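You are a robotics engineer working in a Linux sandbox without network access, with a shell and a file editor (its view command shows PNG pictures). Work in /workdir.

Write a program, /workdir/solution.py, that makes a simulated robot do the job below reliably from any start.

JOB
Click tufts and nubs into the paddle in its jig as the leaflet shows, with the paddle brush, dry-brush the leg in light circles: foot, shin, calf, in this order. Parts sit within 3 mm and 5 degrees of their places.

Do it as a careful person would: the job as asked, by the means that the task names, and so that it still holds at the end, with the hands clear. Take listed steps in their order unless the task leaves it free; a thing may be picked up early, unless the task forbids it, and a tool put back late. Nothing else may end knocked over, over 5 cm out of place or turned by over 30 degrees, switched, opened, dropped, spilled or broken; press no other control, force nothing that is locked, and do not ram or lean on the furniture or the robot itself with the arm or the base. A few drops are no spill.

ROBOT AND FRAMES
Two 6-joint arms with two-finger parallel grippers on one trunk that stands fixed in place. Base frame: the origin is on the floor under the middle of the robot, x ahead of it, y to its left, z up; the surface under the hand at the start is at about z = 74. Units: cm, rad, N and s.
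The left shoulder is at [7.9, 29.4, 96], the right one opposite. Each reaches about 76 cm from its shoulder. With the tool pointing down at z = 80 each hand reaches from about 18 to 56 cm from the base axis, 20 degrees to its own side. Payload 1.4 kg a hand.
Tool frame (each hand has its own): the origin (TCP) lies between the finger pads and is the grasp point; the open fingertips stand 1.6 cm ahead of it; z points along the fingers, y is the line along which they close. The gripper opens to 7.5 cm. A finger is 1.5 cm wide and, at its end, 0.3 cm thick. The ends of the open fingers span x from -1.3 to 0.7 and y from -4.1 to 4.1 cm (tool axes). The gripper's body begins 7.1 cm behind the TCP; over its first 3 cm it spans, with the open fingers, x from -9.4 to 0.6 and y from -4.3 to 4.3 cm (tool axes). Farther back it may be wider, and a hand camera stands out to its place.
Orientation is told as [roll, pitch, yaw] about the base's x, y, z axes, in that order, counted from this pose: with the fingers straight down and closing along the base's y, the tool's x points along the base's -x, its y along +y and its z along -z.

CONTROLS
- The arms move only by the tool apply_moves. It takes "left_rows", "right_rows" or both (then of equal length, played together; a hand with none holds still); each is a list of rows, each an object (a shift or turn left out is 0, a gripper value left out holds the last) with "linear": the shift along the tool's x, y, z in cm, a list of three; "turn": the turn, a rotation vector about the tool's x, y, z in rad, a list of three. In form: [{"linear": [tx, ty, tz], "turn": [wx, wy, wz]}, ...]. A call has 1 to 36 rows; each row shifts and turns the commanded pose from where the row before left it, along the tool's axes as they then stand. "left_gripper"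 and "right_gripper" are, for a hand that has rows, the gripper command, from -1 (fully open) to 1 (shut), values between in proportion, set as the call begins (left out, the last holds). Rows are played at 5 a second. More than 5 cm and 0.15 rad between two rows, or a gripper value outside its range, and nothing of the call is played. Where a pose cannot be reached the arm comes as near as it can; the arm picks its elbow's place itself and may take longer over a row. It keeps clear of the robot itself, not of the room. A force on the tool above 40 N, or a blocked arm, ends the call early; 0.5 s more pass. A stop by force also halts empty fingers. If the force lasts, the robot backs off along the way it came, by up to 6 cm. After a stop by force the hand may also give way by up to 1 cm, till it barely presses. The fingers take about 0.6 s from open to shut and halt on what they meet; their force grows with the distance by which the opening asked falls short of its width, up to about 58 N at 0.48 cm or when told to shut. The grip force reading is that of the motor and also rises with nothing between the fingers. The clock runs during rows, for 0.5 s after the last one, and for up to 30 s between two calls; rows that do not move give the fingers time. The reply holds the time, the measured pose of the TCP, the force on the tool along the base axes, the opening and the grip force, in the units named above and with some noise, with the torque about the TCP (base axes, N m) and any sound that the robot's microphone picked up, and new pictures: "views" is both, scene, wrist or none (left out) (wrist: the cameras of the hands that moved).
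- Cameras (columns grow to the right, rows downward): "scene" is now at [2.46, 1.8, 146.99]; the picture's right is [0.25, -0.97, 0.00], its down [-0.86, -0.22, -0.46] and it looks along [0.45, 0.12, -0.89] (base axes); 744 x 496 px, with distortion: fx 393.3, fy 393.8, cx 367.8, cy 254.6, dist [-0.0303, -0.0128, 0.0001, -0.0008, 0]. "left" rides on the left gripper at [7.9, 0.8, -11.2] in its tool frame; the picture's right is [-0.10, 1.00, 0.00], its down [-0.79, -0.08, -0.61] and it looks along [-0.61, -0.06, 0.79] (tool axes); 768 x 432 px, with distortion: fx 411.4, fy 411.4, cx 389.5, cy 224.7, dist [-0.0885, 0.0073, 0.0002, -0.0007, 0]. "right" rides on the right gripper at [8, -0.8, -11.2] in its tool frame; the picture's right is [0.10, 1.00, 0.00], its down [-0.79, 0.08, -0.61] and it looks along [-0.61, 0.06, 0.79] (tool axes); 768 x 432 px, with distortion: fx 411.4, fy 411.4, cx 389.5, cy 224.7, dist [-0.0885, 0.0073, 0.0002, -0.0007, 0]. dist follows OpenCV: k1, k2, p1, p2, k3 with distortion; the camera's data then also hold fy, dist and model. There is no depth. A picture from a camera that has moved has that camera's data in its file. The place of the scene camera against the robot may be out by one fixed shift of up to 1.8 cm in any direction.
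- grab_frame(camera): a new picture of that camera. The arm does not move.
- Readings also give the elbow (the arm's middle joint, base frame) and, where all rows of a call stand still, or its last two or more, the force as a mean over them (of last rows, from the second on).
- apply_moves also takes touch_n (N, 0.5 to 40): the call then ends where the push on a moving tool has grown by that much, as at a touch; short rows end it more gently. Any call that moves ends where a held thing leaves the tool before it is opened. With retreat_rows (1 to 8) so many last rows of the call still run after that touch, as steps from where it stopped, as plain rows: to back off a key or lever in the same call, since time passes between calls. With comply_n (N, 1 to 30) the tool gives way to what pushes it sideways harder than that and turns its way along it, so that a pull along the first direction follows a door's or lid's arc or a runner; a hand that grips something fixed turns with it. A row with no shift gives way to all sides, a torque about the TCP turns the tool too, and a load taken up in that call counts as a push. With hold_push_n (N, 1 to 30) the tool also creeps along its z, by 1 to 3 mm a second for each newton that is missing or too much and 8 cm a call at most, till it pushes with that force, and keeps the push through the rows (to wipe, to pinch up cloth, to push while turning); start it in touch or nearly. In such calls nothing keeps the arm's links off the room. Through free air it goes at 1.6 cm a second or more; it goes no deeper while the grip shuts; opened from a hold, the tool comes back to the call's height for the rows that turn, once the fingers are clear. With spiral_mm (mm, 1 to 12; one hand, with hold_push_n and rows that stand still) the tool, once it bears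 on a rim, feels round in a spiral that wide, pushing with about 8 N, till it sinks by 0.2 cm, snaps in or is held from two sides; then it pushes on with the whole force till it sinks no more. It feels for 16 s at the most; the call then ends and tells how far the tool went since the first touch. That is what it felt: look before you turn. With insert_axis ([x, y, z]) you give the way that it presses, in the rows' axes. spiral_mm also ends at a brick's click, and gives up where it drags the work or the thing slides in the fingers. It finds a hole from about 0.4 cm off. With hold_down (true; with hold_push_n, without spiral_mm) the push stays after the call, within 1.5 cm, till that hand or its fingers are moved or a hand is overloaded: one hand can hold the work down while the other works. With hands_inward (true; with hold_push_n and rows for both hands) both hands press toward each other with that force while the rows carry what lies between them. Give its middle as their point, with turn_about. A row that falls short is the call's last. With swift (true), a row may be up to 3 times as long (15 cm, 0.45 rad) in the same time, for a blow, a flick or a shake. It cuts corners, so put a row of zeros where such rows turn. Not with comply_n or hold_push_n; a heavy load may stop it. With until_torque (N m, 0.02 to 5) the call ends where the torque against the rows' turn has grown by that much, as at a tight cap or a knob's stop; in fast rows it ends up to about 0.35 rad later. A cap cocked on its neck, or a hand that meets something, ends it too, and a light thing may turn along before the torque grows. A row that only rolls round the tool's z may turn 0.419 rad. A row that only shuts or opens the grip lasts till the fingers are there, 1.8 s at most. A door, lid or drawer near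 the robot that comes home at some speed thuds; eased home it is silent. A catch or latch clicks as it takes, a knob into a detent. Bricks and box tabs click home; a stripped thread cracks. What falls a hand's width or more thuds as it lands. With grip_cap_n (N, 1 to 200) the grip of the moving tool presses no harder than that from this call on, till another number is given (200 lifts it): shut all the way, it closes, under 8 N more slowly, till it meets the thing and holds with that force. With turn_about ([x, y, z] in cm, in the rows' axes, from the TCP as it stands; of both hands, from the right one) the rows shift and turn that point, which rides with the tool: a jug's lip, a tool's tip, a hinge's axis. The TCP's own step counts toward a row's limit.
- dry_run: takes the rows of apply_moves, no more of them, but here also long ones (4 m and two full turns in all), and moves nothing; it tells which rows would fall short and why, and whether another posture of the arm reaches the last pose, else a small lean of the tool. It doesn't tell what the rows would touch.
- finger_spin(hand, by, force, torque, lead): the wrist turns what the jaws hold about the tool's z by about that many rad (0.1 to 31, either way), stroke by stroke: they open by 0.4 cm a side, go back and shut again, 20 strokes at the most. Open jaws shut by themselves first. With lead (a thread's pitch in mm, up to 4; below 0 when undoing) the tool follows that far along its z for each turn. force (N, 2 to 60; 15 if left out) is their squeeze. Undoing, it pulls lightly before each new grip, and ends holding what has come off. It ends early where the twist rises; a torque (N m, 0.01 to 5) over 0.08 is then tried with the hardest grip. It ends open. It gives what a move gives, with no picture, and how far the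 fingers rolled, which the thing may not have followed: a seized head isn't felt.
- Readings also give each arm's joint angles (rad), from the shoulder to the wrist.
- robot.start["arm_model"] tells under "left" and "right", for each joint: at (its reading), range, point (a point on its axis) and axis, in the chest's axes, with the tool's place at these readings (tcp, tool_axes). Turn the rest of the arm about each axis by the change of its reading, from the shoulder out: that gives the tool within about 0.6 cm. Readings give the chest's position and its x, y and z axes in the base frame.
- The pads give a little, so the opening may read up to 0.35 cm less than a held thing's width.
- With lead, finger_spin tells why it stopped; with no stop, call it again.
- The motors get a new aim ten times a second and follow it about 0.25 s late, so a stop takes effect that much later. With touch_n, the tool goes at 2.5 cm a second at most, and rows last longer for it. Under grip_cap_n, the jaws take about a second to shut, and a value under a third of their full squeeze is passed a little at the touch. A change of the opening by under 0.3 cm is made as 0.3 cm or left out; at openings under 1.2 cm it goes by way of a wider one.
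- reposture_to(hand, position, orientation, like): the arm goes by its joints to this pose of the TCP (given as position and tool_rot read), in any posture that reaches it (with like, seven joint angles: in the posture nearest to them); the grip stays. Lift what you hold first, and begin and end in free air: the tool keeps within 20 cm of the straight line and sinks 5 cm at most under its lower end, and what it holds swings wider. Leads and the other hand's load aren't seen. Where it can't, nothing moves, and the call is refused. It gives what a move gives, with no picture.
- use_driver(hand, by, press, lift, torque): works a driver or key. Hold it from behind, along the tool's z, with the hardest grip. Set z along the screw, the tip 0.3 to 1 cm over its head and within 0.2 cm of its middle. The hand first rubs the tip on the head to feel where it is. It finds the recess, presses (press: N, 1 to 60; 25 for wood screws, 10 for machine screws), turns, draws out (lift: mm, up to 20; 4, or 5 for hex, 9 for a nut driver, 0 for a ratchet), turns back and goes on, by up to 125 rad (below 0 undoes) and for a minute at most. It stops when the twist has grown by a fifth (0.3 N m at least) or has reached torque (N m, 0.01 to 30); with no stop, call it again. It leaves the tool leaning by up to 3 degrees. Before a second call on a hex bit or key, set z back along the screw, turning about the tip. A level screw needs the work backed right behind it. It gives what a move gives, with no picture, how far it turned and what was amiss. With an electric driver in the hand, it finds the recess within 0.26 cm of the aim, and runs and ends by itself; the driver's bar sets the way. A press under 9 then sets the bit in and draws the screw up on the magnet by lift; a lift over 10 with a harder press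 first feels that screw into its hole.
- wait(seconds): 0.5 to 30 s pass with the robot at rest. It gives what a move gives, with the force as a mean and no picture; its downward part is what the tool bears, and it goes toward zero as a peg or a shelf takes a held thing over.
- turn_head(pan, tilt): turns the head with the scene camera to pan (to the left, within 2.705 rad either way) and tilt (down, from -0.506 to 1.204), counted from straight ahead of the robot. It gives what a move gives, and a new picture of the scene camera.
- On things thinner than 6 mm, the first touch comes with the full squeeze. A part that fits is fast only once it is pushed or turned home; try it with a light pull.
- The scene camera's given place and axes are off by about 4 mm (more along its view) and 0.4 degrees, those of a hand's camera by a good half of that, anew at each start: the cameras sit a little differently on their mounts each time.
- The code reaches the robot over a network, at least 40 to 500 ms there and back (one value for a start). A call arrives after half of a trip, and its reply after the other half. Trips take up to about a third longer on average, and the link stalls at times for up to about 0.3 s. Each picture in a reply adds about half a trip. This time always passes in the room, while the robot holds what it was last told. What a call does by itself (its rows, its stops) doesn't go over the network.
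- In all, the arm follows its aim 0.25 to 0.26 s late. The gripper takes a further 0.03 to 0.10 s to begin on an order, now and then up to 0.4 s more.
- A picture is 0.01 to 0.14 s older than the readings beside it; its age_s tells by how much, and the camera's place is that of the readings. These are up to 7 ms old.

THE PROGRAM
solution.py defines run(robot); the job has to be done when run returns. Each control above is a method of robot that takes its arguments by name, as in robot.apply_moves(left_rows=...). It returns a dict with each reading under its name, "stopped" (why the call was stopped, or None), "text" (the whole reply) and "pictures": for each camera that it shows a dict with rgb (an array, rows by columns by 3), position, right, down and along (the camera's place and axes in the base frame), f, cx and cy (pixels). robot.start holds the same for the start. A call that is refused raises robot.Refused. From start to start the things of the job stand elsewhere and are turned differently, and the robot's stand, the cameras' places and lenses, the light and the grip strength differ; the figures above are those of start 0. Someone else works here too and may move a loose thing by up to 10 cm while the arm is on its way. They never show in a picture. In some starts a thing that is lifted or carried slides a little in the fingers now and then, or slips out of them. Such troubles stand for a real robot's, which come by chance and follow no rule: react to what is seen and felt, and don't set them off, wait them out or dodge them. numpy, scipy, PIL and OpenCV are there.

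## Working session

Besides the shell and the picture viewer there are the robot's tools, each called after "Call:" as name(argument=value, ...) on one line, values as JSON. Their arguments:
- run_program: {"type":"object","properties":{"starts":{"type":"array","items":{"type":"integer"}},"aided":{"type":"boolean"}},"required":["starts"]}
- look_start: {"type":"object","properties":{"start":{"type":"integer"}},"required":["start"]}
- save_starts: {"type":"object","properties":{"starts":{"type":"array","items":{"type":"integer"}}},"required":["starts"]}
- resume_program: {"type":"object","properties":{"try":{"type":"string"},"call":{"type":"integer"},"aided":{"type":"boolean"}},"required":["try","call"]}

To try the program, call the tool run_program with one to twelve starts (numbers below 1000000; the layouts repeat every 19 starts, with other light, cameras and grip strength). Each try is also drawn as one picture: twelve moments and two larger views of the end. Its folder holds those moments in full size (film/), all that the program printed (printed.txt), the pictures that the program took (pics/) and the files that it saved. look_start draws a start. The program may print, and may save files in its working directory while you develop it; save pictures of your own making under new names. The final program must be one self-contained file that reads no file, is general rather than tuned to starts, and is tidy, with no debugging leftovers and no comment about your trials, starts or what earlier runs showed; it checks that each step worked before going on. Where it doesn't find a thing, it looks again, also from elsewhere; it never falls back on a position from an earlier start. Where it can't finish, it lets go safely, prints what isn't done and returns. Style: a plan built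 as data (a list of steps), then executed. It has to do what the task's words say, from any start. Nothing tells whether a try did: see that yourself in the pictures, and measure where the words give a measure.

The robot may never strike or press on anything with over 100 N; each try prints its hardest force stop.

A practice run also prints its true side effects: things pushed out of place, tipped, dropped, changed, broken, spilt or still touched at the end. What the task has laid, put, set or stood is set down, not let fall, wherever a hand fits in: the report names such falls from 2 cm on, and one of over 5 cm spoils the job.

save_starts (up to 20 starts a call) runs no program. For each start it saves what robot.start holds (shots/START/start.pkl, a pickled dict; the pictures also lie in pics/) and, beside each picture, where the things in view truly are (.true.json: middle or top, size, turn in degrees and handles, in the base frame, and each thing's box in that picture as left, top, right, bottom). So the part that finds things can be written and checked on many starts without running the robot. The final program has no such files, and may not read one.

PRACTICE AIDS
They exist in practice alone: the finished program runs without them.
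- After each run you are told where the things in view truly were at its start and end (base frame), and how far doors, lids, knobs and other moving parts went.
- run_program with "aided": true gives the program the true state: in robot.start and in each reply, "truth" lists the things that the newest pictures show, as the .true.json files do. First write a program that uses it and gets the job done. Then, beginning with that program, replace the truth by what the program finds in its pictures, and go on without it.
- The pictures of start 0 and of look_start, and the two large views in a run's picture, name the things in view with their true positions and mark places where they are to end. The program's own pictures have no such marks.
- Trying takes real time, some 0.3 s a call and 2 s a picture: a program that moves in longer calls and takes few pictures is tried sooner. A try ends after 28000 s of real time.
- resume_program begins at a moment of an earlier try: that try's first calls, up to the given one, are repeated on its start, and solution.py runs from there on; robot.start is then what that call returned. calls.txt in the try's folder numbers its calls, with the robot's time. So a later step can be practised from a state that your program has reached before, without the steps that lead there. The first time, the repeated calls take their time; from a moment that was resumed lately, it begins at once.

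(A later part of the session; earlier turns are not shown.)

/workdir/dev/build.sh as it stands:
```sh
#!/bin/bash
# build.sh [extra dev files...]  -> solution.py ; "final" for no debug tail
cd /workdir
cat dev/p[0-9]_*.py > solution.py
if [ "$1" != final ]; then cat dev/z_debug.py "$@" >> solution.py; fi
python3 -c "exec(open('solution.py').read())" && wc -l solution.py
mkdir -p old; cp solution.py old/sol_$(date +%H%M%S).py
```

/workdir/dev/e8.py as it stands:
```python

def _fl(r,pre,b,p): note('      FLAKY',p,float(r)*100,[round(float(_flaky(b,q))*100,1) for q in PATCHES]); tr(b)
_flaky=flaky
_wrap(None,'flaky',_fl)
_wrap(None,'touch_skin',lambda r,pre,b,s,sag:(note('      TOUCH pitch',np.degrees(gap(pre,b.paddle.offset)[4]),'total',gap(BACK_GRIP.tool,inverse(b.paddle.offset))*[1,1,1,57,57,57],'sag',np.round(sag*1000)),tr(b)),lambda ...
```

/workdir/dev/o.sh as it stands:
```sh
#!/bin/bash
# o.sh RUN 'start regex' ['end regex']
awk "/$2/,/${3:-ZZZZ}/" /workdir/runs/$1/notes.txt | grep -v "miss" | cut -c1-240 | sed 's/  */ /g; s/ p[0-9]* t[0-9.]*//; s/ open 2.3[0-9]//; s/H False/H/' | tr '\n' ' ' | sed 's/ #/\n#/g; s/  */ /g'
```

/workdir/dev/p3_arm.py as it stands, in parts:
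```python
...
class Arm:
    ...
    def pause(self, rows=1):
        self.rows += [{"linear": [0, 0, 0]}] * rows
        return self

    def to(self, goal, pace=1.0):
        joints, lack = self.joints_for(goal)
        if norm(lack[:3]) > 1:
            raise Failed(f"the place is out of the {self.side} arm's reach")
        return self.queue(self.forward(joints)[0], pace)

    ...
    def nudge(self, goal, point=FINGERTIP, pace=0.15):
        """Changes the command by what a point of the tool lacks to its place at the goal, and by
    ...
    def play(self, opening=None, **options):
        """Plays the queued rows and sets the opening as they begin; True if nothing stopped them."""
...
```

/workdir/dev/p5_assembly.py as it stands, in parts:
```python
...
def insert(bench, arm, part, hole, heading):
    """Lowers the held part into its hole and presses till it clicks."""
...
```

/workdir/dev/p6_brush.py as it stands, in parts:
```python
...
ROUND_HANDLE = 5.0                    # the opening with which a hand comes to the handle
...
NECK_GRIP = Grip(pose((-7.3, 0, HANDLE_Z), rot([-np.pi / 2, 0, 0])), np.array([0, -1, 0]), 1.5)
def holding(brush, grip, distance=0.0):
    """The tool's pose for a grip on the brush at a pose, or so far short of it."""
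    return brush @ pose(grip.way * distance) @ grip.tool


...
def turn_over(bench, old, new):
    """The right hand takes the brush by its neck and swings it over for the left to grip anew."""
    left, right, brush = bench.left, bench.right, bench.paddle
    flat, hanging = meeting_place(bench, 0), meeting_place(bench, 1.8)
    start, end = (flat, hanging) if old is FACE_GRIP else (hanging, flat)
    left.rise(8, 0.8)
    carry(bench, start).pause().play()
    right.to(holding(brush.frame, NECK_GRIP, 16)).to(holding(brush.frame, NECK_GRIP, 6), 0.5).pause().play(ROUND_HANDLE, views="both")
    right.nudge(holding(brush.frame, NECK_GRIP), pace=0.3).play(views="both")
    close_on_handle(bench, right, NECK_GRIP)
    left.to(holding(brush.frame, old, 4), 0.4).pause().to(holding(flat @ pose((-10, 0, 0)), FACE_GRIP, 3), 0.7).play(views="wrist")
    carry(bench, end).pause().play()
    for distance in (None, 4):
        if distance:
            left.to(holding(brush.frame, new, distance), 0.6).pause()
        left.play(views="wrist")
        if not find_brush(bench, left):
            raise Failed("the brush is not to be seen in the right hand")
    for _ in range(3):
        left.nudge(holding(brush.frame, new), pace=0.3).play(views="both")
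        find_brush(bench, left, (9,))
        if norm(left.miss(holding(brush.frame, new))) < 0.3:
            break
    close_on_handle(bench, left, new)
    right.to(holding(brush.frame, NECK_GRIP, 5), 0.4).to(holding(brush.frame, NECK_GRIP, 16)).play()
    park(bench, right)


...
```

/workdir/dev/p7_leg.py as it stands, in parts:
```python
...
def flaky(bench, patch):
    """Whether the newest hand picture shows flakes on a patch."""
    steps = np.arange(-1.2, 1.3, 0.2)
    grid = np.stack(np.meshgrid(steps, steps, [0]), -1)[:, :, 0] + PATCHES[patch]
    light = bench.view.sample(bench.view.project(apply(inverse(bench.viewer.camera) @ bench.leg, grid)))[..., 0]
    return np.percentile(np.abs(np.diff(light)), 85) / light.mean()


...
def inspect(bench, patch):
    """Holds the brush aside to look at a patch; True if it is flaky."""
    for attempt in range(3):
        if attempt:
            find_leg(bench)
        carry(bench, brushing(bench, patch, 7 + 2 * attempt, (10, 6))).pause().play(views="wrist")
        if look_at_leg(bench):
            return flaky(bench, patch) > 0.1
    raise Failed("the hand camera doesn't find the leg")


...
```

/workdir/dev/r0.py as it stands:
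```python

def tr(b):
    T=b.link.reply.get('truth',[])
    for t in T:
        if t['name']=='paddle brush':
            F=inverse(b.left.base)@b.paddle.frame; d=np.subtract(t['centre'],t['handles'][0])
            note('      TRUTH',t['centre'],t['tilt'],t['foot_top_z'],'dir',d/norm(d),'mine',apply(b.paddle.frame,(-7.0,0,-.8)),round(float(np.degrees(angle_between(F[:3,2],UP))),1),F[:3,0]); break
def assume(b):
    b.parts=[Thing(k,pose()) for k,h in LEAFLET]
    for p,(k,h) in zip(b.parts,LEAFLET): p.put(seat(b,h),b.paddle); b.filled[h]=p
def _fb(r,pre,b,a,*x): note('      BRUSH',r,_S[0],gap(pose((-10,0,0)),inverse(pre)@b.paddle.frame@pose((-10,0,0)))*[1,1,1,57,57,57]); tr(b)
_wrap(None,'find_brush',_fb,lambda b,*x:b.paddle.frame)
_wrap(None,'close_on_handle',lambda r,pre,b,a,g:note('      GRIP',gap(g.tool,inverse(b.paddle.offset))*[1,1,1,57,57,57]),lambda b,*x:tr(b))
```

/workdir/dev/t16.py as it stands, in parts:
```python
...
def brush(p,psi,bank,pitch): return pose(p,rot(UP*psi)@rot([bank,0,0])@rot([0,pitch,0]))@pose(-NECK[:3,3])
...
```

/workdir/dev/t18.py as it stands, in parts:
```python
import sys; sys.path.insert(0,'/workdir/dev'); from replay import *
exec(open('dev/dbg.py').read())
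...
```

```bash
cd /workdir; dev/o.sh 015_start34 '== take the brush$' | sed 's/TRUTH \[[^]]*\] \([0-9]*\) \[[^]]*\] dir \(\[[^]]*\]\) mine \[[^]]*\]/T\1\2/g' | cut -c1-260
```

```text
== take the brush 
#13 L11 open 5.00 F[-1.5, 1.2, 1.8] fix [0.04 -0.38 0.06] [-0.35 0.05 -0.39] tip [-14.78 -0.38 84.10] sup 0.78 
#14 L4 open 5.00 F[0.8, 0.8, 0.6] fix [0.07 -0.12 0.02] [0.03 -0.27 0.06] tip [-14.65 -0.05 79.09] sup 0.78 
#15 L6 open 5.00 F[-0.4, 0.4, 2.5] fix [0.00 0.00 0.09] [-0.06 -0.01 0.12] tip [-14.49 -0.01 76.19] sup 0.75 T0[1.00 0.00 0.00] 0.0 [1.00 0.00 0.00] 
#16 L2 F[0.7, -0.5, 4.2] GRIP [0.00 0.00 0.20 0.00 0.18 0.00] 
#17 L6 F[1.5, -0.6, -4.7] fix [-0.13 0.22 -0.13] [-0.27 0.65 -0.48] tip [-14.42 0.38 80.70] sup 0.85 BRUSH True 0.94 [0.12 0.02 -0.11 -0.21 -0.99 0.53] T1[1.00 0.02 0.00] 0.4 [1.00 0.01 -0.00] == turn the bristles down 
#18 L13 F[-3.9, 0.2, -2.8] 
#19 R29 open 5.00 F[-1.8, -2.6, 1.4] 
#20 R6 open 5.00 F[-3.3, -2.5, 0.7] T13[0.83 -0.55 -0.03] 13.9 [0.83 -0.55 -0.02] 
#21 R2 open 1.52 F[-0.6, -0.9, 1.8] 
#22 L1 open 5.05 F[0.4, 0.7, -0.4] GRIP [0.28 0.11 -0.00 0.00 0.00 0.28] 
#23 L8 open 5.05 F[1.4, -0.9, 1.1] 
#24 R23 open 1.52 F[0.8, 1.2, -0.6] 
#25 L1 open 5.05 F[0.8, -0.6, 0.8] BRUSH True 0.94 [0.30 -0.07 0.14 -0.00 0.73 -2.13] T102[-0.33 -0.10 -0.94] 102.8 [-0.36 -0.11 -0.93] 
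#26 L7 open 5.05 F[-3.1, 1.5, -1.4] BRUSH True 0.76 [0.05 -0.10 0.16 -0.16 0.55 0.39] T102[-0.35 -0.10 -0.93] 103.4 [-0.36 -0.10 -0.93] 
#27 L5 open 5.05 F[-3.4, 2.5, -1.5] BRUSH 0.32 [-0.00 0.00 0.00 0.00 0.00 0.00] T102[-0.35 -0.10 -0.93] 103.4 [-0.36 -0.10 -0.93] 
#28 L2 open 5.05 F[-4.7, 1.0, -1.9] BRUSH 0.2 [-0.00 0.00 0.00 0.00 0.00 0.00] T102[-0.35 -0.10 -0.93] 103.4 [-0.36 -0.10 -0.93] T102[-0.35 -0.10 -0.93] 103.4 [-0.36 -0.10 -0.93] 
#29 L2 F[-2.0, -0.1, 0.6] 
#30 R1 open 5.03 F[-1.5, -1.6, -0.6] GRIP [-0.10 -0.00 0.20 -0.00 0.17 0.00] 
#31 R7 open 5.03 F[0.6, 0.3, 1.1] 
#32 R14 open 5.03 F[-1.5, 1.1, -2.3] == bring the brush to the leg 
#33 L24 F[-2.2, -3.5, 0.0] == brush the foot 
#34 L5 F[2.3, 3.9, 0.9] fix [-0.00 -0.11 0.16] [0.73 -0.01 -0.00] tip [-14.81 13.01 87.94] sup 0.99 FLAKY foot 12.71 [12.7, 27.1, 1.8] T175[0.49 -0.87 -0.07] 177.0 [0.48 -0.88 -0.05] 
#35 L9 F[-0.3, -1.0, -0.2] fix [-0.10 -0.01 0.07] [0.09 -1.07 -0.00] tip [-11.68 24.93 84.36] sup 1.0 
#36 L2 F[1.0, -0.8, 0.0] 
#37 L2 F[0.3, 0.0, 0.3] 
#38 L2 F[0.0, -0.3, -0.1] 
#39 L2 F[0.6, -1.7, 0.6] 
#40 L2 F[-0.6, -0.8, 2.7] 
#41 L2 F[-0.8, -0.7, 2.4] TOUCH pitch -0.28 total [-0.10 -0.00 0.20 -0.00 0.45 0.00] sag [-6.00 13.00 6.00 -12.00 -32.00 -13.00] T179[0.50 -0.87 0.00] 179.5 [0.50 -0.87 0.01] 
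#42 L36 F[-1.8, -3.6, 1.1] 
#43 L36 F[0.6, -3.8, 2.3] 
#44 L9 F[1.8, 2.5, 0.1] fix [0.15 0.01 -0.00] [-0.03 0.99 -0.00] tip [-15.52 13.47 87.68] sup 0.98 FLAKY foot 2.17 [2.2, 21.2, 2.5] T176[0.49 -0.87 -0.05] 176.7 [0.48 -0.87 -0.05] == brush the shin 
#45 L5 F[-0.2, -1.4, -0.4] fix [-0.06 -0.07 -0.06] [0.47 -0.43 -0.00] tip [-16.00 22.66 87.68] sup 0.93 FLAKY shin 15.4 [12.3, 15.4, 20.1] T176[0.76 -0.65 -0.07] 177.2 [0.74 -0.67 -0.05] 
#46 L9 F[-0.1, 0.5, 0.5] fix [-0.02 0.10 0.05] [-1.02 -0.23 0.00] tip [-16.06 34.08 84.49] sup 0.91 
#47 L2 F[-0.1, -0.9, -0.5] 
#48 L2 F[0.2, -0.6, 0.3] 
#49 L2 F[-0.3, -1.1, 0.4] 
#50 L2 F[0.2, -0.6, 0.8] 
#51 L2 F[-0.9, -0.9, 1.7] 
#52 L2 F[-1.2, -0.5, 3.2] TOUCH pitch -0.09 total [-0.10 -0.00 0.20 -0.00 0.54 0.00] sag [-8.00 15.00 6.00 -16.00 -28.00 -13.00] T179[0.76 -0.65 0.00] 179.3 [0.75 -0.66 0.01] 
#53 L36 F[-0.5, -2.8, 2.2] 
#54 L36 F[0.7, -3.1, 1.4] 
#55 L9 F[1.7, 2.8, 0.5] fix [0.04 -0.14 -0.03] [0.84 0.25 0.00] tip [-16.00 22.49 88.42] sup 0.93 FLAKY shin 1.71 [11.3, 1.7, 20.2] T177[0.75 -0.66 -0.05] 177.6 [0.74 -0.67 -0.04] == brush the calf 
#56 L6 F[-0.2, -3.8, -0.9] fix [-0.11 0.19 -0.07] [-1.23 -0.71 0.01] tip [-13.22 34.54 88.16] sup 0.98 FLAKY calf 20.08 [1.1, 1.7, 20.1] T178[0.90 -0.43 -0.03] 178.8 [0.90 -0.44 -0.02] 
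#57 L9 F[-1.0, -3.5, -0.6] fix [0.09 0.14 0.15] [-1.45 0.88 -0.01] tip [-17.21 44.31 84.60] sup 0.95 
#58 L2 F[0.9, -1.3, 1.8] 
#59 L2 F[-1.0, -3.0, 0.7] 
#60 L2 F[-0.2, -1.3, 0.2] 
#61 L2 F[0.4, -1.2, 0.1] 
#62 L2 F[-0.6, -0.8, 1.3] 
#63 L2 F[-0.9, 0.3, 2.1] TOUCH pitch -0.69 total [-0.10 -0.00 0.20 -0.00 1.22 0.00] sag [-1.00 19.00 -2.00 -19.00 -30.00 -7.00] T177[0.92 -0.40 0.00] 179.5 [0.91 -0.42 0.01] 
#64 L36 F[-1.6, -3.9, 1.5] 
#65 L36 F[-0.5, -3.0, 2.1] 
#66 L9 F[0.5, 1.1, -0.3] fix [-0.11 -0.19 -0.19] [1.20 -0.73 -0.01] tip [-14.02 34.10 88.19] sup 0.95 FLAKY calf 2.9 [0.9, 2.2, 2.9] T177[0.91 -0.40 -0.02] 178.5 [0.90 -0.43 -0.02] == take the brush from the leg 
#67 L6 F[-2.9, -1.4, 0.0] == turn the bristles up 
#68 L36 F[-4.3, 1.5, -3.4] 
#69 R19 open 5.03 F[-2.3, -2.5, 0.6] 
#70 R6 open 5.03 F[-2.8, -3.4, 0.2] T104[-0.35 -0.07 -0.94] 103.3 [-0.34 -0.07 -0.94] 
#71 R2 open 1.52 F[-0.8, -0.6, 0.3] 
#72 L1 open 5.00 F[-4.0, 1.8, -2.2] GRIP [-0.09 -0.14 -0.00 -0.00 -0.00 -0.57] 
#73 L10 open 5.00 F[0.2, -1.3, 0.8] 
#74 R24 open 1.50 F[-0.2, -1.1, 1.0] 
#75 L1 open 5.00 F[1.3, -1.2, 0.9] BRUSH True 0.83 [-0.96 -0.09 -0.32 -0.62 -0.34 0.93] T16[0.84 -0.54 -0.03] 17.1 [0.84 -0.55 -0.03] 
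#76 L5 open 5.00 F[-3.0, 2.2, -2.3] BRUSH True 0.81 [0.13 -0.04 -0.19 -0.23 -0.12 -0.25] T16[0.84 -0.54 -0.03] 17.4 [0.83 -0.55 -0.02] 
#77 L5 open 5.00 F[3.0, -1.2, 1.9] BRUSH True 0.89 [0.03 0.11 0.02 -0.12 -0.70 0.22] T16[0.84 -0.54 -0.03] 17.4 [0.84 -0.54 -0.01] 
#78 L2 open 5.00 F[-3.6, -0.5, -1.0] BRUSH True 0.9 [0.01 0.12 -0.03 -0.24 0.02 0.09] T16[0.84 -0.54 -0.03] 17.7 [0.84 -0.54 -0.01] T16[0.84 -0.54 -0.03] 17.7 [0.84 -0.54 -0.01] 
#79 L2 F[-3.9, 1.2, -0.5] 
#80 R1 open 5.00 F[-0.5, -0.7, -0.6] GRIP [0.22 0.00 0.05 -0.00 1.71 0.00] 
#81 R6 open 5.00 F[-0.3, 1.7, 1.8] 
#82 R24 open 5.00 F[-1.0, 1.0, -1.3] == put the brush back 
#83 L9 F[-0.1, 0.3, 0.8] fix [0.35 0.04 0.15] [0.19 0.10 0.24] tip [-14.61 0.22 86.57] sup 0.79 BRUSH True 0.91 [0.05 -0.01 0.08 -0.16 0.04 0.08] T3[1.00 0.00 -0.04] 2.2 [1.00 -0.01 -0.04] 
#84 L4 F[-0.6, 1.0, 0.7] fix [-0.04 0.15 0.08] [-0.09 0.14 0.22] tip [-15.14 0.38 80.54] sup 0.82 BRUSH True 0.95 [0.01 -0.00 -0.01 -0.06 -0.02 -0.00] T2[1.00 0.00 -0.05] 2.0 [1.00 -0.00 -0.03] 
#85 L6 F[-3.0, 1.5, -0.1] 
#86 L3 F[-1.8, 0.2, 1.8] 
#87 L1 open 5.03 F[-0.2, -0.1, 1.8] 
#88 L8 open 5.03 F[-3.9, 2.1, -0.8] fix [-0.18 -0.22 0.02] [-0.59 -0.14 -0.11] tip [-5.36 -0.33 87.30] sup 0.68 fix [0.25 -0.12 -0.08] [0.26 -0.10 -0.41] tip [-5.11 -0.44 87.22] sup 0.81 BRUSH True 0.83 [0.00 -0.03 0.02 -0.51 0.21 0.12] T0[1.00 0.00 0.00] 0.6 
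#89 L11 open 5.03 F[-2.8, -2.2, -2.0] 
```

View /workdir/runs/015_start34/film.png

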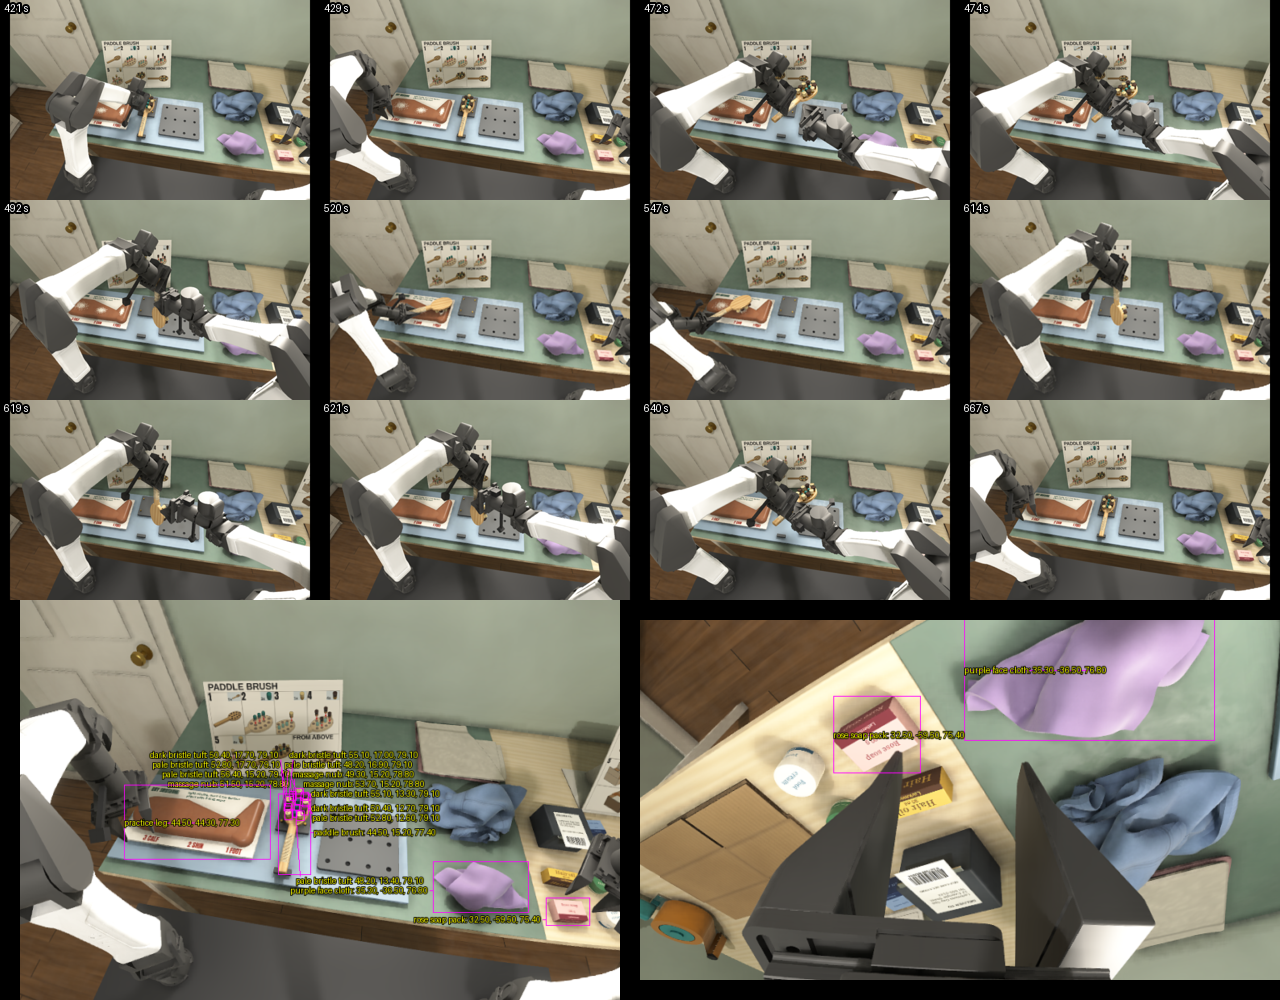

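```bash
cd /workdir && cat > /tmp/e.py <<'EOF'
import sys; sys.path.insert(0,'/workdir/dev'); from ed import *
sub('p7_leg.py','flaky(bench, patch) > 0.1','flaky(bench, patch) > 0.06')
sub('p6_brush.py','''    right.to(holding(brush.frame, NECK_GRIP, 16)).to(holding(brush.frame, NECK_GRIP, 6), 0.5).pause().play(ROUND_HANDLE, views="both")
    right.nudge(holding(brush.frame, NECK_GRIP), pace=0.3).play(views="both")''','''    right.to(holding(brush.frame, NECK_GRIP, 16))
    right.to(holding(brush.frame, NECK_GRIP, 6), 0.5).pause().play(ROUND_HANDLE, views="wrist")
    right.nudge(holding(brush.frame, NECK_GRIP), pace=0.3).play(views="wrist")''')
sub('p6_brush.py','''pace=0.3).play(views="both")''','''pace=0.3).play(views="wrist")''')
EOF
python3 /tmp/e.py; dev/build.sh dev/r0.py dev/e8.py; cat dev/s.py
```

```text
1307 solution.py
import sys,re,glob
# summary of assembly per run
for d in sorted(glob.glob(f'/workdir/runs/{sys.argv[1]}_*')):
    t=open(d+'/notes.txt').read(); out=[]
    for S in t.split('== click')[1:]:
        S=S.split('\n==')[0]
        if 'INSERT ' not in S: out.append('?'); continue
        a,b=S.split('INSERT ',1); n=lambda x:len(re.findall(r'\n  #',x)); F=max([float(x) for x in re.findall(r'F\[.*?, .*?, (.*?)\]',b)] or [0])
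        out.append('%s%d+%d%s/%.0f%s'%(re.search(r'PICK (.)',a)[1],n(a),n(b),'S'*b.count('first touch'),F,'' if 'snap' in b else '!#'+(re.findall(r'\n  #(\d+)',b) or [''])[-1]))
    print(d.split('_')[-1],*out,'fails',t.count('LOOK FAILED'))
```

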